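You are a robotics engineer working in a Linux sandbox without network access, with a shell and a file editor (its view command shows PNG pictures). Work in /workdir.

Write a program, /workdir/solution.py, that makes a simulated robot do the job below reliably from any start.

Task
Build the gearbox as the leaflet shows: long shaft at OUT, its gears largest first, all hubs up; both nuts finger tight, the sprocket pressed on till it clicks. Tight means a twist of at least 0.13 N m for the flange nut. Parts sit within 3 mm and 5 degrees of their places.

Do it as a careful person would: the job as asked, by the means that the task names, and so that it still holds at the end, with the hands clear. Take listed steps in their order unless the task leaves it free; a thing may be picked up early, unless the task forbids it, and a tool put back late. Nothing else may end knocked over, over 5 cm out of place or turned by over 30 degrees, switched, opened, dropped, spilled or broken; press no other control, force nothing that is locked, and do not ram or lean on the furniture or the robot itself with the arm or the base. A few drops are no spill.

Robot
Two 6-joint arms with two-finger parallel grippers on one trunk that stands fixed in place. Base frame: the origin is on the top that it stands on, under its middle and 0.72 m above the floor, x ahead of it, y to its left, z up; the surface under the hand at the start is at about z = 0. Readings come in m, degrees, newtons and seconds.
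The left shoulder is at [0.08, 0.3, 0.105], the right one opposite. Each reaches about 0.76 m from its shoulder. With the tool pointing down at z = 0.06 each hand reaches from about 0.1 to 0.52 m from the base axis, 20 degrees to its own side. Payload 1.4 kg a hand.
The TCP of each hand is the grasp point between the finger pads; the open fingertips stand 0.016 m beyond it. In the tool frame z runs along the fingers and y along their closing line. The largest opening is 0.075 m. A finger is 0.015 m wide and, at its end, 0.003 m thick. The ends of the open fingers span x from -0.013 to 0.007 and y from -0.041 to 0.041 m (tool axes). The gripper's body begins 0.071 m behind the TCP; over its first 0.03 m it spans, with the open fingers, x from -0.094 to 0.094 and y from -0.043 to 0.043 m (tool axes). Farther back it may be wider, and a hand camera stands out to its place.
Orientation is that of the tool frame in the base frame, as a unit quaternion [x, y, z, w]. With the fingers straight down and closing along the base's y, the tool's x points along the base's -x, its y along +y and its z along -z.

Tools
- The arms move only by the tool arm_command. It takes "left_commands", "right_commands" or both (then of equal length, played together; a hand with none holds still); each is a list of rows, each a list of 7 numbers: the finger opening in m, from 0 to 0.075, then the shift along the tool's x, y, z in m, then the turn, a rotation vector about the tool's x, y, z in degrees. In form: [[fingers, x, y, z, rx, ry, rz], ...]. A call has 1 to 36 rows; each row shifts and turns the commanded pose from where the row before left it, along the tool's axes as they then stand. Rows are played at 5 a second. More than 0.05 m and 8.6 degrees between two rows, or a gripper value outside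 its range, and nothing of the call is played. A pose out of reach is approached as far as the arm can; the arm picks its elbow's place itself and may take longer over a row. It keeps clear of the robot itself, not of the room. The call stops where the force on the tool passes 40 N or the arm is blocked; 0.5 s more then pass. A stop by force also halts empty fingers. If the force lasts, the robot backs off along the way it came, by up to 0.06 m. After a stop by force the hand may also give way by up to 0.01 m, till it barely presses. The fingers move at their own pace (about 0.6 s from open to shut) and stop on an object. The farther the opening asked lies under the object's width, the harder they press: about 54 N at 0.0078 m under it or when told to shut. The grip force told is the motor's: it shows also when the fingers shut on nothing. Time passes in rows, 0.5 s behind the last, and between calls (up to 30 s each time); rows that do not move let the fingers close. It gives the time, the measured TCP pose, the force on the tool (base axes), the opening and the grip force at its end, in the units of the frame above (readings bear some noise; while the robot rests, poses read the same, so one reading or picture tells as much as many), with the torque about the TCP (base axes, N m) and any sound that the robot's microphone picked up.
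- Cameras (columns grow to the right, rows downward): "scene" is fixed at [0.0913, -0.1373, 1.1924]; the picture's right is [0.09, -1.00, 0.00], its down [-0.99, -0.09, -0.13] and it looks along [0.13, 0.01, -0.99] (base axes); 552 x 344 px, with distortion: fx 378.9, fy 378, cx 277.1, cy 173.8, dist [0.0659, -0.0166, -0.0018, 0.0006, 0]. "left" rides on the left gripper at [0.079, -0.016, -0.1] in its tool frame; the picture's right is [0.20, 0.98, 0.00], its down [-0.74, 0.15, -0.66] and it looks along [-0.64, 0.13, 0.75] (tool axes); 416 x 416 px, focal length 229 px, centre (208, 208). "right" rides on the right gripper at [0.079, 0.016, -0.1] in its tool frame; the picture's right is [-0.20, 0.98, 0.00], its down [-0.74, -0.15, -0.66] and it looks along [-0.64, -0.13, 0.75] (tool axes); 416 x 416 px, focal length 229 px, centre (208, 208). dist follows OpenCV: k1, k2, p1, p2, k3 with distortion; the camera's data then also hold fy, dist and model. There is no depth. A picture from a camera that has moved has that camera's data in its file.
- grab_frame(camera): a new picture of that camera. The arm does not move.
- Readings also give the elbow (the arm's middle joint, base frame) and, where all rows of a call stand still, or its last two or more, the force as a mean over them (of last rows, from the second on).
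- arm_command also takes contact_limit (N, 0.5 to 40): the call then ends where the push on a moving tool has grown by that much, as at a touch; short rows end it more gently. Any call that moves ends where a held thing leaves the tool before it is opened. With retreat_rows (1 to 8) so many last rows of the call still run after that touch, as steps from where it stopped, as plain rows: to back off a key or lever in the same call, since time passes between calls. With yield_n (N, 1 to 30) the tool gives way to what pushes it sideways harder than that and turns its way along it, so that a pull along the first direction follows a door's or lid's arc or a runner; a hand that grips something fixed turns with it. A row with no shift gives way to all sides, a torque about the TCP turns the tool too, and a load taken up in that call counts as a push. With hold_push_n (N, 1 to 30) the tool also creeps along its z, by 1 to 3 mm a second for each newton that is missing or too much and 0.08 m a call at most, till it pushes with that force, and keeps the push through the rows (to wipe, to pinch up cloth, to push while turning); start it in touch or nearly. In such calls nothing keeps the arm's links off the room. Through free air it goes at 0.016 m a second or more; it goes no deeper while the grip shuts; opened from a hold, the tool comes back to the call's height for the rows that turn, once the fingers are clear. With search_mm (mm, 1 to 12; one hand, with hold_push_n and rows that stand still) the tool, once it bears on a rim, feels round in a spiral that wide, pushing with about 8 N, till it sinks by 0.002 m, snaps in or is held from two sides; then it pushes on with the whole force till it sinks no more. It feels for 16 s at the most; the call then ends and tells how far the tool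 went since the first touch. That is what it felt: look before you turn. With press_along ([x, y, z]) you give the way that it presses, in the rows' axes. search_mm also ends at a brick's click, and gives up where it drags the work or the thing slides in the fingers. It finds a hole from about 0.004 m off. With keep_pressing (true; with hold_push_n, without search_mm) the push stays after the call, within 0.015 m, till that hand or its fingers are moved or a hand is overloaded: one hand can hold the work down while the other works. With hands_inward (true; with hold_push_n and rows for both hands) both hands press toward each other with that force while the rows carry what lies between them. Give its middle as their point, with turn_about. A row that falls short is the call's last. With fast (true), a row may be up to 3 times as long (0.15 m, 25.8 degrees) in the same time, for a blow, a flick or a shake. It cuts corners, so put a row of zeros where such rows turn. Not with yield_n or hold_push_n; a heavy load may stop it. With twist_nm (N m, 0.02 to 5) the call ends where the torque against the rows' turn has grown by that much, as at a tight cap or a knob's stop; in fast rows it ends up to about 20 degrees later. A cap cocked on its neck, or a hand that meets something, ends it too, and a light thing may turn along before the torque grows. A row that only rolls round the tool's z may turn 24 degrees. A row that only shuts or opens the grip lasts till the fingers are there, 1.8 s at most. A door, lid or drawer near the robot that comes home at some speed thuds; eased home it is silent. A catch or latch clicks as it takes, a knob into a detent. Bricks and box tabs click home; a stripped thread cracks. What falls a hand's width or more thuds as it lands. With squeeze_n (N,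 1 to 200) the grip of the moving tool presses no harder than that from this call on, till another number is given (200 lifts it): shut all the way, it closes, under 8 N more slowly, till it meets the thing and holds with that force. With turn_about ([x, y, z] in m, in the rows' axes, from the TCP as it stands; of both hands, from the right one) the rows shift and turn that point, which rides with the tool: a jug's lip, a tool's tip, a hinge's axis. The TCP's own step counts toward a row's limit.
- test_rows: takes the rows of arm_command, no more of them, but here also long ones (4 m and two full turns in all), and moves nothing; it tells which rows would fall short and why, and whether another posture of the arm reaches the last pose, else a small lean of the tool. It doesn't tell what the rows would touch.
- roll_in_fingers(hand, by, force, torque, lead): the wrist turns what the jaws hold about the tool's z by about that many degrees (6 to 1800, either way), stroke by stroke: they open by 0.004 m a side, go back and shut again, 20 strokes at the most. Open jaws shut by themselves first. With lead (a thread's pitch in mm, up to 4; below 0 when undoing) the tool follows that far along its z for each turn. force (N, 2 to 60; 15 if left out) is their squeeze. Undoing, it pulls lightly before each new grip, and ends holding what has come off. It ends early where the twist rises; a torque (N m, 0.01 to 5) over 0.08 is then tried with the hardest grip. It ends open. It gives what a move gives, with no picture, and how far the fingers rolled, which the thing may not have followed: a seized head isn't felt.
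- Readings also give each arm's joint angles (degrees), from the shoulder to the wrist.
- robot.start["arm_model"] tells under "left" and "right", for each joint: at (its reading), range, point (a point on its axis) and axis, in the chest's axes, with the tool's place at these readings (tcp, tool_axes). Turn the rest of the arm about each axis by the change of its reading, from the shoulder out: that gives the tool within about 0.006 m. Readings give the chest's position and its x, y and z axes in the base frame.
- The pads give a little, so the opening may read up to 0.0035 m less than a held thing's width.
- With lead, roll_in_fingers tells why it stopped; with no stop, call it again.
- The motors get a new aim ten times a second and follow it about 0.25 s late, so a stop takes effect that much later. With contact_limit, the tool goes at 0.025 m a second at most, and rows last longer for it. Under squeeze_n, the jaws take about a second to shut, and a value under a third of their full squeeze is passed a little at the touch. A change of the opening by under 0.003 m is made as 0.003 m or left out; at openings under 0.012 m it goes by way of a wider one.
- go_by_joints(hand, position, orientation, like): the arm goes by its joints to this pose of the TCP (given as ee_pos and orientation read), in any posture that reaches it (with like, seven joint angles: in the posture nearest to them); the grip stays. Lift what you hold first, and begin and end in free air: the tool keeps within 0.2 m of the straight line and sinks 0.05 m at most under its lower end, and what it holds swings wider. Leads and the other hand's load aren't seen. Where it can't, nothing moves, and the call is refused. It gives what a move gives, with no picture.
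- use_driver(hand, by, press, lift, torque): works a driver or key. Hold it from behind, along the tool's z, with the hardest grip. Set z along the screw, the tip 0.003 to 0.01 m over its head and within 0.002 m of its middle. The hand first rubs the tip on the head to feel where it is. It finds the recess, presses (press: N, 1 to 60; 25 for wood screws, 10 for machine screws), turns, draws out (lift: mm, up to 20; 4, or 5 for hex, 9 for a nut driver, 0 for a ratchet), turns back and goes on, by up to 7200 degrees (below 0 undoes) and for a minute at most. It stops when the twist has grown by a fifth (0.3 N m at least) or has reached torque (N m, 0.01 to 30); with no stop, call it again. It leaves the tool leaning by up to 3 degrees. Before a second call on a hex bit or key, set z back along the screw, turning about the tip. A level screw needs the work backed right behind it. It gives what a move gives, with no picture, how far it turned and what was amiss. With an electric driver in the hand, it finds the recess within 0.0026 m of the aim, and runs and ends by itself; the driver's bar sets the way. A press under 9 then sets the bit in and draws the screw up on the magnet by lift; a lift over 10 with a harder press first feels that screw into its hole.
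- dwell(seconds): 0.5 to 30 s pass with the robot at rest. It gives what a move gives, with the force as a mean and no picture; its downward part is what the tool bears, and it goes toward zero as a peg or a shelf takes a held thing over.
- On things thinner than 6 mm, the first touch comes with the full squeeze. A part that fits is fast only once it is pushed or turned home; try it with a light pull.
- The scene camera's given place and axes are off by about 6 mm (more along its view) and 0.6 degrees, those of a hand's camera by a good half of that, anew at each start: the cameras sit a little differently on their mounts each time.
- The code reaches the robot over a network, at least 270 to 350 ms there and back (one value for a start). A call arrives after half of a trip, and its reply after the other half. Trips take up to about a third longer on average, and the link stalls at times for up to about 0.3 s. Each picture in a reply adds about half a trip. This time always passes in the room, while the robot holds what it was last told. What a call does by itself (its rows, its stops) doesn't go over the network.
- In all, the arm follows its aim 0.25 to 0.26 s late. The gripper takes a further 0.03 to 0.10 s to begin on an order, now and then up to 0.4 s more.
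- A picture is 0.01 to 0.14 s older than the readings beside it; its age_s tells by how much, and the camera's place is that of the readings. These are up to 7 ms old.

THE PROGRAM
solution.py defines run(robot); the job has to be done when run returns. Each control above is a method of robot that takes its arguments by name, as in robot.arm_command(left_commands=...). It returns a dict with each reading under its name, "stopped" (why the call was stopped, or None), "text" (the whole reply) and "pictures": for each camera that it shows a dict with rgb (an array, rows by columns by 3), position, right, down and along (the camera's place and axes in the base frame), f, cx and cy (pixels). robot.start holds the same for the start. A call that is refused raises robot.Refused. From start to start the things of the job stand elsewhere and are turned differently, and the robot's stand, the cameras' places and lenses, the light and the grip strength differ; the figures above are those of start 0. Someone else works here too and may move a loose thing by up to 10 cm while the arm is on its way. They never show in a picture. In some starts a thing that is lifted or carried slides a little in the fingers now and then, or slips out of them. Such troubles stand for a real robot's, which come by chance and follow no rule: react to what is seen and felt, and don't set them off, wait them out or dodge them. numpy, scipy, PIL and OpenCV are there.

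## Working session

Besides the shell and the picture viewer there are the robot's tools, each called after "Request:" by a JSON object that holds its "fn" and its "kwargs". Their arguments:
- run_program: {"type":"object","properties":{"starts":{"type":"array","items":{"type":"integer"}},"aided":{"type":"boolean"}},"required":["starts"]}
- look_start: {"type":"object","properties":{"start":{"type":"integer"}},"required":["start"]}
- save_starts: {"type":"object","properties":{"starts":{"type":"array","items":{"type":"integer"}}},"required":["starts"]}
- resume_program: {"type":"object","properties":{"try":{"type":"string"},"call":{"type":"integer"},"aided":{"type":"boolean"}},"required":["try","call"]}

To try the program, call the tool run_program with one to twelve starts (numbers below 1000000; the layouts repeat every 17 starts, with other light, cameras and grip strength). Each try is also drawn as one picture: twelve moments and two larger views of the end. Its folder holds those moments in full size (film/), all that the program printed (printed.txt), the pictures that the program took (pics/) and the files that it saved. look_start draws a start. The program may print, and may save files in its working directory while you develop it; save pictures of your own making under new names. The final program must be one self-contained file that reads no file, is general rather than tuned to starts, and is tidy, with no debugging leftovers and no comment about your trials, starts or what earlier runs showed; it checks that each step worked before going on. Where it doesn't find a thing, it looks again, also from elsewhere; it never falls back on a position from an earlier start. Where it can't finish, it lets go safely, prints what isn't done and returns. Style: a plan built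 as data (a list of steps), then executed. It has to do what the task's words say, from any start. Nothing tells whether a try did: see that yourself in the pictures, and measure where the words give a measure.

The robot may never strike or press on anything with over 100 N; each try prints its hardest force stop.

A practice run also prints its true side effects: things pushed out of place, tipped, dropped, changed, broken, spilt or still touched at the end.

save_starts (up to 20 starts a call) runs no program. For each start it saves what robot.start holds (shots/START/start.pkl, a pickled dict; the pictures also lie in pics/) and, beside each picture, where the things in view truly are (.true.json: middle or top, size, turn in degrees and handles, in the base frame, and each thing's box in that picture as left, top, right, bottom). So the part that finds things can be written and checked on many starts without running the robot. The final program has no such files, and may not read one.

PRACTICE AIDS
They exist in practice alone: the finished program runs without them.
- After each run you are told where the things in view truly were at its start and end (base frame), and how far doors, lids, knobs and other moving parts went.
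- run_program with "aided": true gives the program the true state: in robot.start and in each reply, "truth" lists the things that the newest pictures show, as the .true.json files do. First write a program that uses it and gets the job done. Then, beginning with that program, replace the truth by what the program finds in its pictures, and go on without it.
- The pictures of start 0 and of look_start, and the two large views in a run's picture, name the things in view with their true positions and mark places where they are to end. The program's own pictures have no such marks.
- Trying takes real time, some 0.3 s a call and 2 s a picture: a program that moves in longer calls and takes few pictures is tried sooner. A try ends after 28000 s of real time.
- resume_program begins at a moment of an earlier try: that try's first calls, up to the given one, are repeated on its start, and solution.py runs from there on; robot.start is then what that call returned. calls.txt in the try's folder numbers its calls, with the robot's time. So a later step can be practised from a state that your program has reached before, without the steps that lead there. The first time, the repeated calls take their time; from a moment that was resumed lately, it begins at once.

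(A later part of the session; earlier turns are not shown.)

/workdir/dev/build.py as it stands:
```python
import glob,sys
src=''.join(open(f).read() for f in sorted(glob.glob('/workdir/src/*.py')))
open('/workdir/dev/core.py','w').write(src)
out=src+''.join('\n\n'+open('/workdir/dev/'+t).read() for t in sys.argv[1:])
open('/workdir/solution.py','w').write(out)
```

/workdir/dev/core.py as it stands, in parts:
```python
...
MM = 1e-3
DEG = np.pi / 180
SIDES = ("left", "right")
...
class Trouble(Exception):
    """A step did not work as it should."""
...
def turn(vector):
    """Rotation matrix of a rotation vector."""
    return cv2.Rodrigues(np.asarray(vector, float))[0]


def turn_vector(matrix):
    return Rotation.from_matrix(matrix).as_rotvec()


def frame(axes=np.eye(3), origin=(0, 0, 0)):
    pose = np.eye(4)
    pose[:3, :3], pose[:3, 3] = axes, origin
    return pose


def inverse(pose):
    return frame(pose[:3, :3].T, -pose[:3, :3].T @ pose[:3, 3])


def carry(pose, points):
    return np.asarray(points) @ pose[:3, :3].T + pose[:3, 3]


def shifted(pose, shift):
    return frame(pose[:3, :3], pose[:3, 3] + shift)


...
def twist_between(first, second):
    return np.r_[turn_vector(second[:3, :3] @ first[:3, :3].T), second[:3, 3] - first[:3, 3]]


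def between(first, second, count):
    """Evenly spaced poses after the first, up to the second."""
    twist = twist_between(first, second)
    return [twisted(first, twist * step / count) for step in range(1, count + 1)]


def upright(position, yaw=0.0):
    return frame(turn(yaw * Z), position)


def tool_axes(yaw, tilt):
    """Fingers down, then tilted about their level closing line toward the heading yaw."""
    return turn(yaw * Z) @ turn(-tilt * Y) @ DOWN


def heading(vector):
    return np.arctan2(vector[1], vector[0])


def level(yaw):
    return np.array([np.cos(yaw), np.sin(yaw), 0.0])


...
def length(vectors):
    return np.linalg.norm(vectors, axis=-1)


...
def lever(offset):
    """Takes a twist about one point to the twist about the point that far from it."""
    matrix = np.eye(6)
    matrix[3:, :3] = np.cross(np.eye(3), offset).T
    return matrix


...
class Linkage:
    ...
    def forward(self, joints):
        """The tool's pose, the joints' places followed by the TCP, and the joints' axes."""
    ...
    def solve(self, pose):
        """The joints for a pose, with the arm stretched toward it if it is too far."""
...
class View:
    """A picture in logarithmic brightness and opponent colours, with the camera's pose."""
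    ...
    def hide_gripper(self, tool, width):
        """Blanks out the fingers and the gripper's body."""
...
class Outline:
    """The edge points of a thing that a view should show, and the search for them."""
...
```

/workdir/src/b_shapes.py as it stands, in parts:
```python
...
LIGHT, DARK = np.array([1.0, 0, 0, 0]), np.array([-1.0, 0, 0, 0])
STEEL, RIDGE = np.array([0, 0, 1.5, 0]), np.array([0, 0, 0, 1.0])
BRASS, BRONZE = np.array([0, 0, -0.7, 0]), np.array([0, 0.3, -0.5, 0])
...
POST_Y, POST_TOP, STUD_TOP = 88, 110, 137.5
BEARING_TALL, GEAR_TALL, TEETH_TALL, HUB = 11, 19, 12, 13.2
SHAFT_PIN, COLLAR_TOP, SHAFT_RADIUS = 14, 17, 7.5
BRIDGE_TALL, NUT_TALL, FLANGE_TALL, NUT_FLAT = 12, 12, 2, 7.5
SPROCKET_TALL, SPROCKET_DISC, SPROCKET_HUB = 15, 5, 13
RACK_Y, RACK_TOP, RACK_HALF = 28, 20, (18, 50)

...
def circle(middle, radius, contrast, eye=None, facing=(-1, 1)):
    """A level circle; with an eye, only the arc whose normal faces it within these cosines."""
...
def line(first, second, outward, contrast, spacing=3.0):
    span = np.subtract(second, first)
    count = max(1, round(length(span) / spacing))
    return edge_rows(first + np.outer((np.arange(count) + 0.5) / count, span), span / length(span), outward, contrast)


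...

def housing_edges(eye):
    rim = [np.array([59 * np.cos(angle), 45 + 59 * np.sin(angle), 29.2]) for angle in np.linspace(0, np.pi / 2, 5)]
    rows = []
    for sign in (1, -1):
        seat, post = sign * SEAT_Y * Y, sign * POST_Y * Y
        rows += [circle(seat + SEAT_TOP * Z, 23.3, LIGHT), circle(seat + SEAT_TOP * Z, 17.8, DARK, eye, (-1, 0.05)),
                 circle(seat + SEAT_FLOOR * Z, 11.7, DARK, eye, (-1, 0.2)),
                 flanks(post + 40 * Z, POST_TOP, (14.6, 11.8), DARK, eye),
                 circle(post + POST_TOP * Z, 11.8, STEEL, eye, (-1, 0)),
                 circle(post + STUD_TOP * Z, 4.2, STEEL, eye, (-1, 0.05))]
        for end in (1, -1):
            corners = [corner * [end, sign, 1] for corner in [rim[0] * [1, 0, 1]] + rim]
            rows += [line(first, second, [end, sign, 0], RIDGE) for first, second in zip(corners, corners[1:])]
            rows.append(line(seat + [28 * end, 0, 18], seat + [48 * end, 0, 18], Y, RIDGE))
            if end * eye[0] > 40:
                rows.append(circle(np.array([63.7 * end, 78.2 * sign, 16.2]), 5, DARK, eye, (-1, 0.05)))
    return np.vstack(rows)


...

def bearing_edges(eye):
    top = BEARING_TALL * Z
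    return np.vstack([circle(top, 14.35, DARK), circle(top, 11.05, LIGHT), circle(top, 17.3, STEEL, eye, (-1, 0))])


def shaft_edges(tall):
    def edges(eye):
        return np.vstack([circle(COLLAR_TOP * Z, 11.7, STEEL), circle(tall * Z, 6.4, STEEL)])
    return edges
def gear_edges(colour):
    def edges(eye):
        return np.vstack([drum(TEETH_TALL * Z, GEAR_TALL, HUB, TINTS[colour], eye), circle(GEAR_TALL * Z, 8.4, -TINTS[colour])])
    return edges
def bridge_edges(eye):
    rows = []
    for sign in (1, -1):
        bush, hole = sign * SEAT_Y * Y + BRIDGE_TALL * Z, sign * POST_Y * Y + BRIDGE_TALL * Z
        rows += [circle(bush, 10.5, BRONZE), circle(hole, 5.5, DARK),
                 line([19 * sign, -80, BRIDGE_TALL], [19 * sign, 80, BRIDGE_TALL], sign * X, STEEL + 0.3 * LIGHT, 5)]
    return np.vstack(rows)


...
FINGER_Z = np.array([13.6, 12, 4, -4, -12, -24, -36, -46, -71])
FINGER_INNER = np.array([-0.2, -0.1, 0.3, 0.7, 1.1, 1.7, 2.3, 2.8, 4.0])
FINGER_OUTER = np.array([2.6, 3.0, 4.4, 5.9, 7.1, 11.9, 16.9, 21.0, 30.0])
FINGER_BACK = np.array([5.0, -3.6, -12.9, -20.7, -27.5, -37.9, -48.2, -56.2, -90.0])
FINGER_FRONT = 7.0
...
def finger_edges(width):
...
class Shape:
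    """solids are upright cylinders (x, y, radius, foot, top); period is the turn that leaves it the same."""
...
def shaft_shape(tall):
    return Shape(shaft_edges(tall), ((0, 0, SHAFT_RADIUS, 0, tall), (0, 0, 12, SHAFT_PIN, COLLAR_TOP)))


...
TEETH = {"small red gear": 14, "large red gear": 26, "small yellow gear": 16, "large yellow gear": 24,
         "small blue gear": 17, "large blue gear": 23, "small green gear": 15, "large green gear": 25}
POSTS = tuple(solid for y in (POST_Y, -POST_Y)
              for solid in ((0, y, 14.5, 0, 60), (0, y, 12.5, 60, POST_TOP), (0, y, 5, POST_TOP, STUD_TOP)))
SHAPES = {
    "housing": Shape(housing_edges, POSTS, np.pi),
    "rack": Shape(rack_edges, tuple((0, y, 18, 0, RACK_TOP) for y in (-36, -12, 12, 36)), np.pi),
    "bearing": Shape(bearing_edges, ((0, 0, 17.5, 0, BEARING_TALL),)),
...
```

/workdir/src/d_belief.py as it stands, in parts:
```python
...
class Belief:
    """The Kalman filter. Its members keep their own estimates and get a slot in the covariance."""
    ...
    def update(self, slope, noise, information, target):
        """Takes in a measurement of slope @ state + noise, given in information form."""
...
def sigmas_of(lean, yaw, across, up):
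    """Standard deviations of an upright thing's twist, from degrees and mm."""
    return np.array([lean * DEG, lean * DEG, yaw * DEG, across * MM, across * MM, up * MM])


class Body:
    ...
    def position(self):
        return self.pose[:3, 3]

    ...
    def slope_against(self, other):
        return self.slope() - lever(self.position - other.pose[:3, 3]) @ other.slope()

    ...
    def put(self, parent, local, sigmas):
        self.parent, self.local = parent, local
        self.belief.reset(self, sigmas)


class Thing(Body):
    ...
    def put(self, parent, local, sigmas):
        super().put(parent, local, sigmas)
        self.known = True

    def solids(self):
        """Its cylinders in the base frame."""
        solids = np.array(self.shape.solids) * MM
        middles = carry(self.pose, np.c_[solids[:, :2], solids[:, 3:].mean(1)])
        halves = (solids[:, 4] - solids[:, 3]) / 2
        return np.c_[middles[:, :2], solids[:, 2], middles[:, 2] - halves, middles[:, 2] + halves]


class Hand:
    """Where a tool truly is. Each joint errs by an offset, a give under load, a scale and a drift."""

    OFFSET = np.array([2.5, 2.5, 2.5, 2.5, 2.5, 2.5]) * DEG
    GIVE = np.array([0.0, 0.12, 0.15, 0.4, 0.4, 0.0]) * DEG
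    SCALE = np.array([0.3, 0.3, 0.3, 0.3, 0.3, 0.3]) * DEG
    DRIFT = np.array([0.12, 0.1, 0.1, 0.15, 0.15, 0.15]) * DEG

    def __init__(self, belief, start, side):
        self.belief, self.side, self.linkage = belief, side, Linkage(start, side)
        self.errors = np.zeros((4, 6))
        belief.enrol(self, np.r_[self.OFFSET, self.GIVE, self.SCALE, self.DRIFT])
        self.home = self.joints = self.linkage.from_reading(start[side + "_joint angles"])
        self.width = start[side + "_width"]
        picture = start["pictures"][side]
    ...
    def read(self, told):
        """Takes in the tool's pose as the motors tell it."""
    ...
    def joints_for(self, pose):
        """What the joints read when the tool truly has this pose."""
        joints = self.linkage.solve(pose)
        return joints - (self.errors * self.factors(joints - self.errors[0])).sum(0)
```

```bash
cd /workdir; python - <<'E'
import re
p='src/b_shapes.py';s=open(p).read()
s=s.replace("BEARING_TALL, GEAR_TALL, TEETH_TALL, HUB = 11, 19, 12, 13.2","BEARING_TALL, GEAR_TALL, TEETH_TALL, HUB = 11, 19, 11, 13.1")
s=s.replace("SHAFT_PIN, COLLAR_TOP, SHAFT_RADIUS = 14, 17, 7.5","SHAFT_PIN, COLLAR_TOP, SHAFT_RADIUS = 14, 16.5, 7.5")
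s=s.replace("RACK_Y, RACK_TOP, RACK_HALF = 28, 20, (18, 50)","RACK_Y, RACK_TOP, RACK_HALF = 28, 19, (20, 50)\nLEAFLET_HALF, LEAFLET_TALL, LEAFLET_LEAN = 210, 265, 27 * DEG")
s=s.replace("circle(top, 14.35, DARK)","circle(top, 14.45, DARK)").replace("circle(top, 17.3, STEEL","circle(top, 17.2, STEEL")
s=s.replace("circle(COLLAR_TOP * Z, 11.7, STEEL), circle(tall * Z, 6.4, STEEL)","circle(COLLAR_TOP * Z, 12.3, STEEL), circle((tall - 1.5) * Z, 7.1, STEEL)")
s=s.replace("circle(GEAR_TALL * Z, 8.4,","circle(GEAR_TALL * Z, 8.85,").replace("circle(bush, 10.5, BRONZE)","circle(bush, 11.1, BRONZE)")
s=s.replace('''def housing_edges(eye):
    rim = [np.array([59 * np.cos(angle), 45 + 59 * np.sin(angle), 29.2]) for angle in np.linspace(0, np.pi / 2, 5)]
    rows = []''','''RIM = [np.array([59, 0, 29.2])] + [59 * level(angle) + [0, 45, 29.2] for angle in np.linspace(0, np.pi / 2, 5)]


def housing_edges(eye):
    rows = []''').replace("for corner in [rim[0] * [1, 0, 1]] + rim]","for corner in RIM]")
s=s.replace('''def bearing_edges(eye):''','''def leaflet_edges(eye):
    foot, rise = LEAFLET_HALF * Y, LEAFLET_TALL * (Z + np.tan(LEAFLET_LEAN) * X)
    return np.vstack([line(first, second, outward, LIGHT + STEEL / 2, 10) for first, second, outward in
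                      ((-foot, foot, -rise), (foot, foot + rise, Y), (-foot, rise - foot, -Y))])


def bearing_edges(eye):''')
s=s.replace('''SHAPES = {
    "housing": Shape(housing_edges, POSTS, np.pi),''','''WALL = tuple((x * end, y * sign, 5, 0, 28.5) for first, second in zip(RIM, RIM[1:]) for end in (1, -1) for sign in (1, -1)
             for x, y in line(first, second, X, RIDGE, 11)[:, :2] / MM)
FLOOR = tuple((0, y, 56, 0, 14) for y in (-45, 0, 45)) + tuple((x, y, 11, 0, 14) for x in (-64, 64) for y in (-78, 78))
SHAPES = {
    "housing": Shape(housing_edges, POSTS + WALL + FLOOR, np.pi),
    "leaflet": Shape(leaflet_edges),''')
s=s.replace("tuple((0, y, 18, 0, RACK_TOP) for y in (-36, -12, 12, 36))","tuple((0, y, 20, 0, RACK_TOP) for y in range(-36, 37, 18))")
s=s.replace("((0, 0, SHAFT_RADIUS, 0, tall),","((0, 0, SHAFT_RADIUS, 0, tall - 1.5),")
open(p,'w').write(s)
p='src/d_belief.py';s=open(p).read()
s=s.replace("solids = np.array(self.shape.solids) * MM","solids = np.reshape(self.shape.solids, (-1, 5)) * MM")
s=s.replace("DRIFT = np.array([0.12, 0.1, 0.1, 0.15, 0.15, 0.15]) * DEG","DRIFT = np.array([0.2, 0.15, 0.15, 0.25, 0.25, 0.25]) * DEG")
s=s.replace("GIVE = np.array([0.0, 0.12, 0.15, 0.4, 0.4, 0.0]) * DEG","GIVE = np.array([0.0, 0.15, 0.3, 0.5, 0.5, 0.0]) * DEG")
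s=s.replace("SCALE = np.array([0.3, 0.3, 0.3, 0.3, 0.3, 0.3]) * DEG","SCALE = np.array([0.6, 0.6, 0.6, 0.6, 0.6, 0.6]) * DEG")
open(p,'w').write(s)
E
cat > src/e_arm.py <<'E'


# ---------------------------------------------------------------------- arms

OPEN = 0.075
PINCH = np.array([1.0, 0, 10.0]) * MM
TIP_BEYOND, TIP_HALF = 5 * MM, 6 * MM


def finger_balls():
    """Points on the faces of the shut finger at +y, in mm, with no radius."""
    balls = []
    for z in np.arange(15, -72, -5.0):
        back, inner, outer = (np.interp(-z, -FINGER_Z, table) for table in (FINGER_BACK, FINGER_INNER, FINGER_OUTER))
        back = min(back, -2)
        balls += [(x, y, z, 0) for x in np.linspace(FINGER_FRONT, back, 2 + int((FINGER_FRONT - back) / 9)) for y in (inner, outer)]
        balls += [(FINGER_FRONT, y, z, 0) for y in np.arange(inner + 7, outer - 3, 7)]
    return np.array(balls)


def hull_balls(side, width):
    """Balls (x, y, z, radius) in the tool's frame that stand for fingers, body and camera."""
    finger = FINGER_BALLS + [0, width / MM / 2, 0, 0]
    half, sign = max(43, width / MM / 2 + 30) - 12, 1 if side == "left" else -1
    palm = [(x, y, -83, 12) for x in np.linspace(-82, 4, 8) for y in np.linspace(-half, half, 7)]
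    body = [(-44, 0, z, 32) for z in (-110, -135, -160)]
    camera = [(85, -17 * sign, -106, 24)] + [(x, -8 * sign, -125, 14) for x in (0, 20, 40, 60)]
    return np.vstack([finger, finger * [1, -1, 1, 1], palm, body, camera]) * MM


FINGER_BALLS = finger_balls()


class Arm(Hand):
    """Moves one arm through poses that are given in the true frame."""

    MOST_ROWS = 36

    def __init__(self, robot, belief, side):
        super().__init__(belief, robot.start, side)
        self.robot, self.reply = robot, robot.start
        self.opening, self.held = OPEN, None

    def note(self, reply):
        self.reply, self.width = reply, reply[self.side + "_width"]
        self.read(frame(Rotation.from_quat(reply[self.side + "_orientation"]).as_matrix(), reply[self.side + "_ee_pos"]))

    @property
    def force(self):
        return np.array(self.reply[self.side + "_contact_force"])

    def slack(self, pose):
        return self.linkage.slack(self.linkage.solve(pose) - self.errors[0])

    def still(self, count=1):
        return [[self.opening, 0, 0, 0, 0, 0, 0]] * count

    def rows(self, poses, step=0.03, swing=8 * DEG):
        """The rows that lead from where the tool is through these poses."""
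        rows, told = [], self.told
        for pose in poses:
            goal = self.linkage.forward(self.joints_for(pose))[0]
            twist = twist_between(told, goal)
            for following in between(told, goal, int(max(length(twist[3:]) / step, length(twist[:3]) / swing)) + 1):
                change = inverse(told) @ following
                rows.append([self.opening, *change[:3, 3].tolist(), *(turn_vector(change[:3, :3]) / DEG).tolist()])
                told = following
        return rows

    def play(self, rows, **options):
        """Plays the rows; tells why they were cut short, if they were."""
        for first in range(0, len(rows), self.MOST_ROWS):
            self.note(self.robot.arm_command(**{self.side + "_commands": rows[first:first + self.MOST_ROWS]}, **options))
            short = [key for key in self.reply if "out of reach" in key]
            if self.reply["stopped"] or short:
                return self.reply["stopped"] or short[0]
        return None

    def follow(self, poses, step=0.03):
        stop = self.play(self.rows(poses, step) + self.still())
        if stop:
            raise Trouble(f"the {self.side} arm was stopped: {stop}")

    def miss(self, pose):
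        """How far the tool is from a pose, with a degree counting as a millimetre."""
        twist = twist_between(self.pose, pose)
        return max(length(twist[3:]), length(twist[:3]) / DEG * MM)

    def settle(self, pose, within=1.0 * MM, tries=5):
        for _ in range(tries):
            if self.miss(pose) < within:
                break
            self.follow([pose], 0.01)

    def set_opening(self, opening, **options):
        self.opening = float(np.clip(opening, 0, OPEN))
        self.play(self.still(3), **options)

    def lifted(self, pose, height):
        """The pose moved to that height, tilted outward and drawn in no more than the arm needs."""
        outward = level(heading(pose[:3, 3] - self.linkage.base))
        for cost in range(12):
            for drawn in range(cost // 2 + 1):
                axes = turn(np.cross(outward, Z) * 5 * DEG * (cost - 2 * drawn)) @ pose[:3, :3]
                moved = frame(axes, pose[:3, 3] * [1, 1, 0] + height * Z - 0.02 * drawn * outward)
                if self.slack(moved) > 2.5 * DEG:
                    return moved
        return None

    def balls(self, pose, hull):
        """The hull at a pose, with the wrist and the forearm, in the base frame."""
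        spots = self.linkage.forward(self.linkage.solve(pose))[1]
        limbs = np.vstack([spots[4], np.linspace(spots[3], spots[2], 6)])
        return np.vstack([np.c_[carry(pose, hull[:, :3]), hull[:, 3]], np.c_[limbs, np.full(7, 0.045)]])
E
cat > src/f_room.py <<'E'


# ---------------------------------------------------------------------- room

KINDS = ["housing", "rack", "leaflet", "long shaft", "short shaft", "bridge", "sprocket",
         "bearing", "bearing", "nut", "nut", *TEETH]
STAND = np.array([[0.06, 0.3, 0.06, 0, 0.16], [0.06, -0.3, 0.06, 0, 0.16], [0, 0, 0.055, 0, 0.03], [0, 0, 0.03, 0, 1.2]])
ON_TABLE = sigmas_of(0.3, 0, 4, 0.3)


def gaps(balls, solids):
    """The least distance between balls and upright cylinders."""
    low, high = balls[:, :2].min(0) - 0.08, balls[:, :2].max(0) + 0.08
    near = ((solids[:, :2] + solids[:, 2:3] > low) & (solids[:, :2] - solids[:, 2:3] < high)).all(1)
    solids = np.float32(solids[near & (solids[:, 4] > (balls[:, 2] - balls[:, 3]).min() - 0.04)])
    if not len(solids):
        return 0.04
    x, y, z, radius = np.float32(balls[balls[:, 2] - balls[:, 3] < solids[:, 4].max() + 0.04]).T[..., None]
    across = np.hypot(x - solids[:, 0], y - solids[:, 1]) - solids[:, 2]
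    up = np.maximum(solids[:, 3] - z, z - solids[:, 4])
    distance = np.hypot(np.maximum(across, 0), np.maximum(up, 0)) + np.minimum(np.maximum(across, up), 0)
    return float((distance - radius).min(initial=0.04))


class Room:
    """The robot's picture of its workplace: what is where, and how to get about in it."""

    MATCH_NOISE = np.diag(sigmas_of(0.1, 0.1, 0.1, 0.1) ** 2)

    def __init__(self, robot):
        self.robot, self.belief = robot, Belief()
        self.arms = [Arm(robot, self.belief, side) for side in SIDES]
        self.things = [Thing(self.belief, kind) for kind in KINDS]
        self.housing, self.rack, self.leaflet = self.things[:3]

    def known(self, *but):
        return [thing for thing in self.things if thing.known and thing not in but]

    def solids(self, *but):
        return np.vstack([STAND] + [thing.solids() for thing in self.known(*but)])

    # ----- looking

    def weigh(self, view, slope, outline, least=0.45):
        """Matches an outline and, if enough of it is found, learns from it."""
        match = outline.match(slope @ self.belief.spread @ slope.T + self.MATCH_NOISE)
        if match is None or match.count < 14:
            return None
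        if match.score > least * match.count / (match.count + 10) and match.share > least:
            self.belief.update(slope, self.MATCH_NOISE, match.information, match.target)
            return True
        return False

    def picture(self, arm):
        view = View(self.robot.grab_frame(camera=arm.side)["pictures"][arm.side])
        arm.read(view.told @ inverse(arm.mount))
        view.pose = arm.camera.pose
        if arm.width > 0.02 and not arm.held:
            slope = arm.slope() - lever(arm.pose[:3, 3] - arm.camera.position) @ arm.camera.slope()
            self.weigh(view, slope, Outline(view, Shape(finger_edges(arm.width / MM)), arm.pose, [], masked=False), 0.6)
            view.pose = arm.camera.pose
        view.hide_gripper(arm.pose, arm.width)
        return view

    def sight(self, arm, view, thing):
        """Whether the thing is where it is believed to be; None if the view can't tell."""
        view.pose = arm.camera.pose
        outline = Outline(view, thing.shape, thing.pose, self.solids(thing))
        return self.weigh(view, thing.slope_against(arm.camera), outline)

    def look(self, arm, *things):
        """Takes a picture and tells for each of these things whether it shows it."""
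        view = self.picture(arm)
        others = [thing for thing in self.known(self.housing, self.leaflet, *things) if length(thing.position - arm.camera.position) < 0.35]
        seen = {thing: self.sight(arm, view, thing) for thing in [self.housing, *things, *others]}
        self.last_view = view
        return [seen[thing] for thing in things]

    # ----- getting about

    def leaflet_gap(self, balls):
        x, y, z = carry(inverse(self.leaflet.pose), balls[:, :3]).T
        before = z * np.sin(LEAFLET_LEAN) - x * np.cos(LEAFLET_LEAN)
        return (np.max([before, abs(y) - LEAFLET_HALF * MM, z - LEAFLET_TALL * MM, x - 0.2], 0) - balls[:, 3]).min()

    def clearance(self, arm, pose, hull, solids):
        """How near the arm comes to anything at that pose; the fingers may touch the table."""
        balls = arm.balls(pose, hull)
        bulky = balls[balls[:, 3] > 0.0115]
        gap = min(gaps(balls[:-3], solids), (bulky[:, 2] - bulky[:, 3]).min())
        return min(gap, self.leaflet_gap(balls) - 0.005) if self.leaflet.known else gap

    def hull(self, arm):
        """The arm's hull with what it holds."""
        balls = hull_balls(arm.side, max(arm.opening, arm.width))
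        if arm.held:
            rims = [[x + radius * np.cos(angle), y + radius * np.sin(angle), z] for x, y, radius, foot, top in arm.held.shape.solids
                    for z in np.linspace(foot, top, 2 + int((top - foot) / 15)) for angle in np.linspace(0, 2 * np.pi, int(4 + radius / 1.5), endpoint=False)]
            balls = np.vstack([balls, np.c_[carry(arm.held.local, np.array(rims) * MM), np.zeros(len(rims))]])
        return balls

    def column(self, arm, pose, height):
        """Poses straight up from this one, or None if the arm doesn't get that high."""
        count = int(np.ceil((height - pose[2, 3]) / 0.03))
        poses = [pose] + [arm.lifted(pose, z) for z in np.linspace(pose[2, 3], height, max(count, 0) + 1)[1:]]
        return None if any(pose is None for pose in poses) else poses

    def sweep(self, arm, first, second):
        """Poses between two others, with the joints moving evenly."""
        start, end = arm.linkage.solve(first), arm.linkage.solve(second)
        count = int(max(abs(end - start).max() / (7 * DEG), length(second[:3, 3] - first[:3, 3]) / 0.025)) + 1
        return [arm.linkage.forward(joints)[0] for joints in np.linspace(start, end, count + 1)[1:-1]]

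    def route(self, arm, goal):
        """Up, across and down, as low as leaves room."""
        hull, solids = self.hull(arm), self.solids(arm.held)
        best, best_gap = None, -np.inf
        for height in (0.07, 0.1, 0.13, 0.16, 0.19, 0.22, 0.25, 0.28):
            up, down = self.column(arm, arm.pose, height), self.column(arm, goal, height)
            if up is None or down is None:
                break
            across = self.sweep(arm, up[-1], down[-1])
            gap = min((min(self.clearance(arm, pose, hull, solids), carry(pose, hull[:, :3])[:, 2].min() - 0.015) for pose in across), default=1)
            if gap > best_gap:
                best, best_gap = up[1:] + across + down[::-1], gap
            if gap > 0.022:
                break
        if best_gap < 0.006:
            raise Trouble(f"no free way for the {arm.side} arm")
        return best

    def travel(self, arm, goal):
        arm.follow(self.route(arm, goal))
        arm.settle(goal, 3 * MM, 2)
E
cat > dev/common.py <<'E'
# ---------------- dev helpers
import pickle, os, sys, time
np.set_printoptions(precision=2, suppress=True, linewidth=170)
KIND = {'ball bearing': 'bearing', 'short input shaft': 'short shaft', 'long output shaft': 'long shaft', 'bearing bridge': 'bridge', 'flange nut': 'nut', 'drive sprocket': 'sprocket'}
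def kind_of(n): return KIND.get(n, n.replace('-hubbed', ''))
class Tap:
    """counts calls and logs replies"""
    def __init__(s, robot, n=0):
        s.r = robot; s.start = robot.start; s.Refused = robot.Refused; s.n = n; s.truth = robot.start.get('truth'); s.f = open('replies.txt', 'a')
    def __getattr__(s, k):
        if k.startswith('__'): raise AttributeError(k)
        def call(**a):
            rep = getattr(s.r, k)(**a); s.n += 1
            if 'truth' in rep: s.truth = rep['truth']
            opts = {x: (y if 'commands' not in x else len(y)) for x, y in a.items()}
            s.f.write(f"{s.n} {k} {opts} " + str({x: y for x, y in rep.items() if x not in ('text', 'pictures', 'truth', 'chest position', 'chest axes') and 'elbow' not in x and (x.split('_')[0] not in SIDES or any(x.split('_')[0] in str(z) for z in (*a, *[v for v in a.values() if isinstance(v, str)])))}) + '\n'); s.f.flush()
            return rep
        return call
    def __getstate__(s): return {'n': s.n}
    def __setstate__(s, d): s.__dict__.update(d)
def by_truth(room, truth):
    T = {}
    for t in truth: T.setdefault(kind_of(t['name']), []).append(t)
    a, b = (np.array(T[k][0]['centre']) * [1, 1, 0] for k in ('long shaft', 'short shaft'))
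    yaw = round((heading(b - a) / DEG - 90) / 45) * 45 * DEG
    room.rack.put(None, upright((a + b) / 2, yaw), sigmas_of(.05, 1, 2, .2))
    h = (a + b) / 2 - turn(yaw * Z) @ [.115, .2, 0]
    room.housing.put(None, upright(h, yaw), sigmas_of(.02, .5, 2, .1))
    room.leaflet.put(None, upright(h + .185 * level(yaw), yaw), sigmas_of(.1, 5, 30, 1))
    for th in room.things[3:]:
        t = T[th.kind].pop()
        th.put(None, upright([*t['centre'][:2], t['foot_top_z'][0]], (t['yaw'] - (90 if th.kind == 'bridge' else 0)) * DEG), sigmas_of(.3, 30 if th.kind in ('nut', 'sprocket') else 2 if th.kind == 'bridge' else 0, 2, .3))
SHOTS = []
_pic, _sight = Room.picture, Room.sight
def pic2(s, arm):
    v = _pic(s, arm); SHOTS.append(dict(n=s.robot.n, side=arm.side, seen=[])); return v
def sight2(s, arm, view, thing):
    r = _sight(s, arm, view, thing)
    SHOTS[-1]['seen'].append((s.things.index(thing), r))
    SHOTS[-1].update(cam=arm.camera.pose, tool=arm.pose, told=arm.told, width=arm.width, errors=arm.errors.copy(), held=arm.held and s.things.index(arm.held),
                     poses=[t.pose if t.known else None for t in s.things], truth=s.robot.truth)
    return r
Room.picture, Room.sight = pic2, sight2
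def save(job, tag):
    import copyreg
    copyreg.pickle(Shape, lambda sh: (shape_named, (next(k for k, v in SHAPES.items() if v is sh),)))
    class P(pickle.Pickler):
        def persistent_id(s, o):
            if isinstance(o, Shape): return ('shape', next(k for k, v in SHAPES.items() if v is o))
            if isinstance(o, Tap): return ('robot', '')
            if isinstance(o, type) and o.__name__ in globals() and globals()[o.__name__] is o and o.__module__ == Room.__module__: return ('class', o.__name__)
    P(open(f'state_{job.robot.n}_{tag}.pkl', 'wb')).dump(job)
    pickle.dump(SHOTS, open('shots.pkl', 'wb'))
    print('== saved', job.robot.n, tag)
def load(robot, path):
    tap = Tap(robot, int(os.path.basename(path).split('_')[1]))
    class U(pickle.Unpickler):
        def persistent_load(s, p): return SHAPES[p[1]] if p[0] == 'shape' else tap if p[0] == 'robot' else globals()[p[1]]
    return U(open(path, 'rb')).load()
def mm(v): return (np.asarray(v) * 1e3).round(1)
def tw(t): return np.r_[t[:3] / DEG, t[3:] / MM].round(1)
E
sed -i '/import copyreg/d;/copyreg.pickle/d' dev/common.py
cat > dev/x1.py <<'E'
def grasp_pose(point, yaw, tilt):
    axes = tool_axes(yaw, tilt)
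    return frame(axes, point + (TIP_BEYOND * np.cos(tilt) + TIP_HALF * np.sin(tilt)) * Z - axes @ PINCH)
def run(robot):
    print(os.getcwd())
    robot = Tap(robot)
    room = Room(robot); by_truth(room, robot.truth)
    try:
        arm = room.arms[0]; H = room.housing
        room.look(arm)
        yaw = heading(H.position - arm.linkage.base)
        for dx, dy, z, dyaw, tilt in ((-.03, 0, .19, 0, 20), (0, .03, .18, 25, 15), (-.02, -.02, .18, -25, 20)):
            room.travel(arm, frame(tool_axes(yaw + dyaw * DEG, tilt * DEG), H.position + [dx, dy, z])); room.look(arm)
            print(arm.errors[0] / DEG, mm(H.position))
        b = min((t for t in room.things if t.kind == 'bearing'), key=lambda t: t.position[0])
        for tilt in (0, 20):
            spot = b.position + [0, .06, 0] if 0 else np.array([.33, .385, 0])
            g = grasp_pose(spot, 0, tilt * DEG)
            arm.set_opening(.03)
            room.travel(arm, shifted(g, .06 * Z)); room.look(arm)
            arm.settle(shifted(g, .02 * Z)); room.look(arm)
            arm.settle(shifted(g, .008 * Z)); room.look(arm)
            print('before', tw(twist_between(g, arm.pose)), arm.force)
            for k in range(8):
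                st = arm.play(arm.rows([shifted(arm.pose, -.002 * Z)]) + arm.still(3))
                if k in (3, 5, 7): room.look(arm)
                print(k, st, tw(twist_between(g, arm.pose)), arm.force)
            arm.settle(shifted(g, .008 * Z))
            st = arm.play(arm.rows([shifted(g, -.01 * Z)], .002), contact_limit=4)
            print('touch', st, tw(twist_between(g, arm.pose)), arm.force)
            print(arm.reply['text'])
            room.look(arm); print(tw(twist_between(g, arm.pose)))
            arm.settle(shifted(g, .03 * Z))
        save(room, 'cal')
    finally:
        pickle.dump(SHOTS, open('shots.pkl', 'wb'))
E
python dev/build.py common.py x1.py; python -c "import solution"
```

```text
(no output)
```

Request:
{"fn": "run_program", "kwargs": {"starts": [8], "aided": true}}

```text
start 8: the program ran to its end; ended at 114 s after 80 calls; force stops 0; side effects: none; picture: runs/007_start8/film.png
truly, at the start (base frame, m): ball bearing middle [0.516, 0.235, 0.006], turned -165.0 degrees; short input shaft middle [0.51, 0.388, 0.059], turned -90.0 degrees; ball bearing middle [0.404, 0.345, 0.006], turned -112.0 degrees; long output shaft middle [0.51, 0.332, 0.07], turned -90.0 degrees; small red-hubbed gear middle [0.225, 0.36, 0.01], turned -116.0 degrees; large red-hubbed gear middle [0.284, -0.083, 0.01], turned -109.0 degrees; small yellow-hubbed gear middle [0.351, 0.458, 0.01], turned -151.0 degrees; large yellow-hubbed gear middle [0.118, 0.013, 0.01], turned 79.0 degrees; large blue-hubbed gear middle [0.232, 0.447, 0.01], turned 46.0 degrees; small blue-hubbed gear middle [0.39, -0.068, 0.01], turned -39.0 degrees; large green-hubbed gear middle [0.306, 0.308, 0.01], turned -87.0 degrees; small green-hubbed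 gear middle [0.379, 0.014, 0.01], turned 134.0 degrees; bearing bridge middle [0.25, 0.132, 0.006], turned 82.0 degrees; flange nut middle [0.512, 0.111, 0.006], turned -123.0 degrees; flange nut middle [0.559, 0.127, 0.006], turned 4.0 degrees; drive sprocket middle [0.555, -0.238, 0.008], turned 158.0 degrees
truly, at the end (base frame, m): ball bearing middle [0.516, 0.235, 0.006], turned -165.0 degrees; short input shaft middle [0.51, 0.388, 0.059], turned -90.0 degrees; ball bearing middle [0.404, 0.345, 0.006], turned -112.0 degrees; long output shaft middle [0.51, 0.332, 0.07], turned -90.0 degrees; small red-hubbed gear middle [0.225, 0.36, 0.01], turned -116.0 degrees; large red-hubbed gear middle [0.284, -0.083, 0.01], turned -109.0 degrees; small yellow-hubbed gear middle [0.351, 0.458, 0.01], turned -151.0 degrees; large yellow-hubbed gear middle [0.118, 0.013, 0.01], turned 79.0 degrees; large blue-hubbed gear middle [0.232, 0.447, 0.01], turned 46.0 degrees; small blue-hubbed gear middle [0.39, -0.068, 0.01], turned -39.0 degrees; large green-hubbed gear middle [0.306, 0.308, 0.01], turned -87.0 degrees; small green-hubbed gear middle [0.379, 0.014, 0.01], turned 134.0 degrees; bearing bridge middle [0.25, 0.132, 0.006], turned 82.0 degrees; flange nut middle [0.512, 0.111, 0.006], turned -123.0 degrees; flange nut middle [0.559, 0.127, 0.006], turned 4.0 degrees; drive sprocket middle [0.555, -0.238, 0.008], turned 158.0 degrees
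3]
left_width: 0.03
left_grasp_force: 0.0
left_joint angles: [-14.5, 13.9, 0.0, 113.0, 50.3, 91.9, -16.9]
left_elbow: [0.1409, 0.3211, 0.3612]
right_ee_pos: [0.3961, -0.2964, 0.1217]
right_orientation: [-0.008, 1.0, 0.005, -0.014]
right_contact_force: [-0.1, 0.0, 0.0]
right_torque: [0.01, 0.03, 0.01]
right_width: 0.0749
right_grasp_force: 0.0
right_joint angles: [0.4, 25.9, 0.0, 73.8, 81.9, 89.4, -0.5]
right_elbow: [0.195, -0.2989, 0.3432]
left joints allow a turn about the tool's z of: [100.0, -140.0]
chest position: [-0.0001, -0.0001, 0.1048]
chest axes: [[1.0, 0.0, 0.0], [0.0, 1.0, 0.0], [0.0, 0.0, 1.0]]
stopped in row 4 (left hand): the force on the tool changed by as much as was asked; the commanded pose now lies on the row's line, as far along as the tool got
[-0.1 -0.   0.   0.4 -0.7  3.9]
before [ 0.1  0.2  0.2  1.  -0.   7.8] [-0.7 -0.5 -0.7]
0 None [0.1 0.1 0.  0.6 0.2 8.3] [-0.4  0.2  0.2]
1 None [ 0.1  0.2  0.  -1.2 -0.2  5.9] [-0.3 -0.1  0.2]
2 None [ 0.1  0.2  0.1 -1.8  0.2  3.5] [-0.4 -0.5  0.5]
3 None [ 0.1  0.1  0.1 -0.7 -0.6  2. ] [0.1 0.4 1.1]
4 None [ 0.2  0.1  0.2 -1.9 -0.2  0.7] [-0.3 -0.1  3.4]
5 None [ 0.1  0.1  0.1 -1.1 -0.6  0.5] [ 0.1 -0.5  4.4]
6 None [ 0.2  0.1  0.  -1.8 -0.5  0.7] [-0.3 -0.4  7.2]
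7 None [ 0.3 -0.3  0.1 -1.  -0.8  0.4] [-0.6  0.2  8.7]
touch stopped in row 7 (left hand): the force on the tool changed by as much as was asked; the commanded pose now lies on the row's line, as far along as the tool got [-0.  -0.5 -0.2 -0.3 -0.4  1.7] [-1.1  0.   0.3]
t: 110.2
left_ee_pos: [0.3295, 0.3889, 0.0228]
left_orientation: [0.02, 0.98, 0.025, 0.197]
left_contact_force: [-1.1, 0.0, 0.3]
left_torque: [0.0, 0.02, 0.03]
left_width: 0.03
left_grasp_force: 0.0
left_joint angles: [-18.0, -3.9, 0.0, 132.8, 28.7, 85.4, -19.4]
left_elbow: [0.0619, 0.3009, 0.3682]
right_ee_pos: [0.3961, -0.2964, 0.1217]
right_orientation: [-0.008, 1.0, 0.005, -0.014]
right_contact_force: [0.1, -0.2, 0.2]
right_torque: [0.01, -0.01, 0.0]
right_width: 0.0749
right_grasp_force: 0.0
right_joint angles: [0.4, 25.9, 0.0, 73.8, 81.9, 89.4, -0.5]
right_elbow: [0.195, -0.2989, 0.3432]
left joints allow a turn about the tool's z of: [100.0, -150.0]
chest position: [-0.0001, -0.0001, 0.1048]
chest axes: [[1.0, 0.0, 0.0], [0.0, 1.0, 0.0], [0.0, 0.0, 1.0]]
stopped in row 7 (left hand): the force on the tool changed by as much as was asked; the commanded pose now lies on the row's line, as far along as the tool got
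[-0.1 -0.4 -0.2  0.3 -1.3  0.8]
== saved 80 cal
```

```bash
cd /workdir; grep -v '^\(left\|right\|chest\)' runs/007_start8/printed.txt; ls runs/007_start8; sed -n 20,45p runs/007_start8/replies.txt | cut -c1-420
```

```text
/workdir/runs/007_start8
[ 1.43  2.19 -1.86  2.68 -1.95  0.87] [394.1 159.7  -0. ]
[ 1.44  2.78 -2.16  2.69 -2.05  0.71] [393.8 159.8  -0. ]
[ 1.46  2.72 -2.34  2.79 -2.01  0.71] [393.8 159.8  -0. ]
before [ 0.1 -0.1 -0.1  2.1  0.   8.6] [0.9 0.1 0.4]
0 None [ 0.  -0.1 -0.2  1.1  0.6  7.7] [ 0.2 -0.7  0.2]
1 None [ 0.1 -0.2 -0.1  0.7  0.6  5.7] [-0.2 -0.6  0. ]
2 None [ 0.1 -0.3 -0.2  0.8  0.4  4.3] [ 0.2 -0.2 -0.2]
3 None [ 0.1 -0.2 -0.2  1.  -0.3  2.3] [0.7 0.9 0.5]
4 None [ 0.1 -0.3 -0.3  0.3 -0.1  0.8] [0.  0.6 1.5]
5 None [ 0.1 -0.3 -0.2  0.6 -0.4 -0.1] [1.6 0.3 2.1]
6 None [ 0.2 -0.4 -0.2  0.2  0.1  0.1] [1.5 0.3 5.1]
7 None [ 0.1 -0.4 -0.3  0.7 -0.4 -0.2] [2.1 0.  5.1]
touch stopped in row 4 (left hand): the force on the tool changed by as much as was asked; the commanded pose now lies on the row's line, as far along as the tool got [-0.  -0.   0.1 -0.7  0.2  4.9] [-0.3 -0.6 -1.1]
t: 63.7
stopped in row 4 (left hand): the force on the tool changed by as much as was asked; the commanded pose now lies on the row's line, as far along as the tool got
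[-0.1 -0.   0.   0.4 -0.7  3.9]
before [ 0.1  0.2  0.2  1.  -0.   7.8] [-0.7 -0.5 -0.7]
0 None [0.1 0.1 0.  0.6 0.2 8.3] [-0.4  0.2  0.2]
1 None [ 0.1  0.2  0.  -1.2 -0.2  5.9] [-0.3 -0.1  0.2]
2 None [ 0.1  0.2  0.1 -1.8  0.2  3.5] [-0.4 -0.5  0.5]
3 None [ 0.1  0.1  0.1 -0.7 -0.6  2. ] [0.1 0.4 1.1]
4 None [ 0.2  0.1  0.2 -1.9 -0.2  0.7] [-0.3 -0.1  3.4]
5 None [ 0.1  0.1  0.1 -1.1 -0.6  0.5] [ 0.1 -0.5  4.4]
6 None [ 0.2  0.1  0.  -1.8 -0.5  0.7] [-0.3 -0.4  7.2]
7 None [ 0.3 -0.3  0.1 -1.  -0.8  0.4] [-0.6  0.2  8.7]
touch stopped in row 7 (left hand): the force on the tool changed by as much as was asked; the commanded pose now lies on the row's line, as far along as the tool got [-0.  -0.5 -0.2 -0.3 -0.4  1.7] [-1.1  0.   0.3]
t: 110.2
stopped in row 7 (left hand): the force on the tool changed by as much as was asked; the commanded pose now lies on the row's line, as far along as the tool got
[-0.1 -0.4 -0.2  0.3 -1.3  0.8]
== saved 80 cal
calls.txt
film
film.png
pics
printed.txt
replies.txt
shots.pkl
solution.py
state_80_cal.pkl
20 grab_frame {'camera': 'left'} {'stopped': None, 'taken': ''}
21 arm_command {'left_commands': 3} {'stopped': None, 't': 34.2, 'left_ee_pos': [0.3299, 0.3892, 0.027], 'left_orientation': [0.02, 0.999, 0.024, 0.02], 'left_contact_force': [0.2, -0.2, 0.9], 'left_torque': [-0.01, 0.0, 0.0], 'left_width': 0.03, 'left_grasp_force': 0.0, 'left_joint angles': [-14.5, 13.0, 0.0, 112.5, 51.5, 92.1, -16.9], "left joints allow a turn about the tool's z of": [100.0, -140.0]}
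22 arm_command {'left_commands': 2} {'stopped': None, 't': 35.5, 'left_ee_pos': [0.3295, 0.3877, 0.0234], 'left_orientation': [0.022, 0.999, 0.023, 0.013], 'left_contact_force': [-0.6, 0.4, 0.5], 'left_torque': [-0.02, 0.03, 0.0], 'left_width': 0.03, 'left_grasp_force': 0.0, 'left_joint angles': [-14.3, 13.8, 0.0, 112.6, 51.5, 92.1, -16.9], "left joints allow a turn about the tool's z of": [100.0, -140.0]}
23 arm_command {'left_commands': 2} {'stopped': None, 't': 36.8, 'left_ee_pos': [0.3299, 0.3881, 0.0231], 'left_orientation': [0.025, 0.999, 0.023, 0.014], 'left_contact_force': [-1.0, 0.8, 0.5], 'left_torque': [0.0, -0.03, 0.0], 'left_width': 0.03, 'left_grasp_force': 0.0, 'left_joint angles': [-14.3, 13.9, 0.0, 112.5, 51.4, 92.1, -17.1], "left joints allow a turn about the tool's z of": [100.0, -140.0]}
24 arm_command {'left_commands': 2} {'stopped': None, 't': 38.0, 'left_ee_pos': [0.3332, 0.3895, 0.0253], 'left_orientation': [0.023, 0.999, 0.023, 0.019], 'left_contact_force': [-1.5, 1.2, -0.1], 'left_torque': [0.04, 0.02, 0.02], 'left_width': 0.03, 'left_grasp_force': 0.0, 'left_joint angles': [-14.4, 13.9, 0.0, 111.9, 51.4, 92.0, -17.1], "left joints allow a turn about the tool's z of": [100.0, -140.0]}
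25 arm_command {'left_commands': 2} {'stopped': None, 't': 39.3, 'left_ee_pos': [0.3334, 0.3894, 0.0254], 'left_orientation': [0.024, 0.999, 0.023, 0.019], 'left_contact_force': [0.9, 0.1, 0.4], 'left_torque': [-0.01, 0.02, 0.01], 'left_width': 0.03, 'left_grasp_force': 0.1, 'left_joint angles': [-14.4, 13.9, 0.0, 111.9, 51.4, 92.0, -17.1], "left joints allow a turn about the tool's z of": [100.0, -140.0]}
26 grab_frame {'camera': 'left'} {'stopped': None, 'taken': ''}
27 arm_command {'left_commands': 4} {'stopped': None, 't': 41.7, 'left_ee_pos': [0.3328, 0.3894, 0.0241], 'left_orientation': [0.024, 0.999, 0.023, 0.019], 'left_contact_force': [0.2, -0.7, 0.2], 'left_mean force': [0.18, 0.1, 0.45], 'left_torque': [0.04, 0.06, 0.01], 'left_width': 0.03, 'left_grasp_force': 0.0, 'left_joint angles': [-14.4, 13.9, 0.0, 112.2, 51.2, 92.0, -17.1], "left joints allow a turn about the too
28 arm_command {'left_commands': 4} {'stopped': None, 't': 43.4, 'left_ee_pos': [0.3324, 0.3894, 0.0221], 'left_orientation': [0.023, 0.999, 0.024, 0.02], 'left_contact_force': [-0.2, -0.6, 0.0], 'left_mean force': [0.71, -0.08, 0.5], 'left_torque': [-0.01, 0.01, 0.04], 'left_width': 0.03, 'left_grasp_force': 0.1, 'left_joint angles': [-14.4, 13.9, 0.0, 112.6, 50.6, 92.0, -17.1], "left joints allow a turn about the t
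29 arm_command {'left_commands': 4} {'stopped': None, 't': 45.1, 'left_ee_pos': [0.3326, 0.3892, 0.0208], 'left_orientation': [0.024, 0.999, 0.024, 0.021], 'left_contact_force': [0.2, -0.2, -0.2], 'left_mean force': [0.38, 0.17, 0.74], 'left_torque': [0.0, 0.01, -0.03], 'left_width': 0.03, 'left_grasp_force': 0.0, 'left_joint angles': [-14.4, 14.0, 0.0, 112.9, 50.2, 92.0, -17.1], "left joints allow a turn about the t
30 arm_command {'left_commands': 4} {'stopped': None, 't': 46.8, 'left_ee_pos': [0.3324, 0.3891, 0.0189], 'left_orientation': [0.024, 0.999, 0.024, 0.021], 'left_contact_force': [0.7, 0.9, 0.5], 'left_mean force': [-0.03, 0.0, 0.72], 'left_torque': [0.01, 0.01, -0.03], 'left_width': 0.03, 'left_grasp_force': 0.1, 'left_joint angles': [-14.3, 14.0, 0.0, 113.2, 49.7, 92.0, -17.1], "left joints allow a turn about the to
31 grab_frame {'camera': 'left'} {'stopped': None, 'taken': ''}
32 arm_command {'left_commands': 4} {'stopped': None, 't': 49.2, 'left_ee_pos': [0.332, 0.3888, 0.017], 'left_orientation': [0.024, 0.999, 0.024, 0.021], 'left_contact_force': [0.0, 0.6, 1.5], 'left_mean force': [0.0, 0.09, 0.99], 'left_torque': [0.01, 0.01, -0.01], 'left_width': 0.03, 'left_grasp_force': 0.1, 'left_joint angles': [-14.3, 14.1, 0.0, 113.6, 49.3, 92.0, -17.1], "left joints allow a turn about the tool'
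33 arm_command {'left_commands': 4} {'stopped': None, 't': 50.8, 'left_ee_pos': [0.3319, 0.3892, 0.0163], 'left_orientation': [0.023, 0.999, 0.024, 0.022], 'left_contact_force': [1.6, 0.3, 2.1], 'left_mean force': [-0.35, -0.22, 3.13], 'left_torque': [0.04, 0.03, 0.0], 'left_width': 0.03, 'left_grasp_force': 0.0, 'left_joint angles': [-14.4, 14.1, 0.0, 113.8, 49.0, 92.0, -17.1], "left joints allow a turn about the to
34 grab_frame {'camera': 'left'} {'stopped': None, 'taken': ''}
35 arm_command {'left_commands': 4} {'stopped': None, 't': 53.2, 'left_ee_pos': [0.3319, 0.3892, 0.0162], 'left_orientation': [0.023, 0.999, 0.025, 0.022], 'left_contact_force': [1.5, 0.3, 5.1], 'left_mean force': [2.01, 0.08, 4.52], 'left_torque': [0.05, 0.03, 0.02], 'left_width': 0.03, 'left_grasp_force': 0.1, 'left_joint angles': [-14.4, 14.0, 0.0, 114.0, 48.8, 92.0, -17.1], "left joints allow a turn about the too
36 arm_command {'left_commands': 4} {'stopped': None, 't': 55.0, 'left_ee_pos': [0.3319, 0.3892, 0.0161], 'left_orientation': [0.023, 0.999, 0.025, 0.022], 'left_contact_force': [2.1, 0.0, 5.1], 'left_mean force': [1.42, -0.11, 5.64], 'left_torque': [0.0, 0.03, 0.01], 'left_width': 0.03, 'left_grasp_force': 0.1, 'left_joint angles': [-14.4, 14.0, 0.0, 114.0, 48.8, 92.0, -17.1], "left joints allow a turn about the too
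37 grab_frame {'camera': 'left'} {'stopped': None, 'taken': ''}
38 arm_command {'left_commands': 2} {'stopped': None, 't': 56.9, 'left_ee_pos': [0.3286, 0.3881, 0.0177], 'left_orientation': [0.021, 0.999, 0.022, 0.014], 'left_contact_force': [-1.4, -0.3, -1.0], 'left_torque': [0.0, -0.01, 0.01], 'left_width': 0.03, 'left_grasp_force': 0.0, 'left_joint angles': [-14.4, 14.0, 0.0, 113.6, 50.1, 92.0, -16.8], "left joints allow a turn about the tool's z of": [100.0, -140.0]}
39 arm_command {'left_commands': 2} {'stopped': None, 't': 58.1, 'left_ee_pos': [0.3325, 0.3888, 0.0226], 'left_orientation': [0.021, 0.999, 0.023, 0.019], 'left_contact_force': [2.2, 0.8, -0.2], 'left_torque': [-0.02, 0.0, -0.02], 'left_width': 0.03, 'left_grasp_force': 0.0, 'left_joint angles': [-14.3, 14.0, 0.0, 112.5, 50.8, 92.0, -16.9], "left joints allow a turn about the tool's z of": [100.0, -140.0]}
40 arm_command {'left_commands': 2} {'stopped': None, 't': 59.4, 'left_ee_pos': [0.3316, 0.3896, 0.0226], 'left_orientation': [0.021, 0.999, 0.023, 0.017], 'left_contact_force': [0.2, -0.4, -0.3], 'left_torque': [0.01, 0.04, 0.01], 'left_width': 0.03, 'left_grasp_force': 0.1, 'left_joint angles': [-14.5, 14.0, 0.0, 112.4, 51.0, 92.0, -16.9], "left joints allow a turn about the tool's z of": [100.0, -140.0]}
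41 arm_command {'left_commands': 2} {'stopped': None, 't': 60.7, 'left_ee_pos': [0.3308, 0.3889, 0.0229], 'left_orientation': [0.02, 0.999, 0.022, 0.015], 'left_contact_force': [-0.6, -0.8, 0.5], 'left_torque': [0.02, -0.06, -0.01], 'left_width': 0.03, 'left_grasp_force': 0.0, 'left_joint angles': [-14.4, 14.0, 0.0, 112.4, 51.2, 92.0, -16.9], "left joints allow a turn about the tool's z of": [100.0, -140.0]}
42 arm_command {'left_commands': 2} {'stopped': None, 't': 62.0, 'left_ee_pos': [0.3311, 0.3885, 0.023], 'left_orientation': [0.022, 0.999, 0.023, 0.015], 'left_contact_force': [0.4, 0.2, -0.5], 'left_torque': [-0.01, -0.02, -0.02], 'left_width': 0.03, 'left_grasp_force': 0.0, 'left_joint angles': [-14.3, 14.0, 0.0, 112.4, 51.2, 92.1, -16.8], "left joints allow a turn about the tool's z of": [100.0, -140.0]}
43 arm_command {'left_commands': 9, 'contact_limit': 4} {'stopped': "stopped in row 4 (left hand): the force on the tool changed by as much as was asked; the commanded pose now lies on the row's line, as far along as the tool got", 't': 63.7, 'left_ee_pos': [0.3312, 0.3893, 0.0207], 'left_orientation': [0.02, 0.999, 0.023, 0.019], 'left_contact_force': [-0.3, -0.6, -1.1], 'left_torque': [-0.01, -0.01, 0.03], 'left_wi
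44 grab_frame {'camera': 'left'} {'stopped': None, 'taken': ''}
45 arm_command {'left_commands': 4} {'stopped': None, 't': 66.1, 'left_ee_pos': [0.3306, 0.3893, 0.0458], 'left_orientation': [0.02, 0.999, 0.024, 0.02], 'left_contact_force': [-0.3, -0.4, -0.5], 'left_torque': [0.0, -0.02, -0.02], 'left_width': 0.03, 'left_grasp_force': 0.0, 'left_joint angles': [-14.5, 11.8, 0.0, 109.6, 55.7, 92.0, -16.9], "left joints allow a turn about the tool's z of": [100.0, -140.0]}
```

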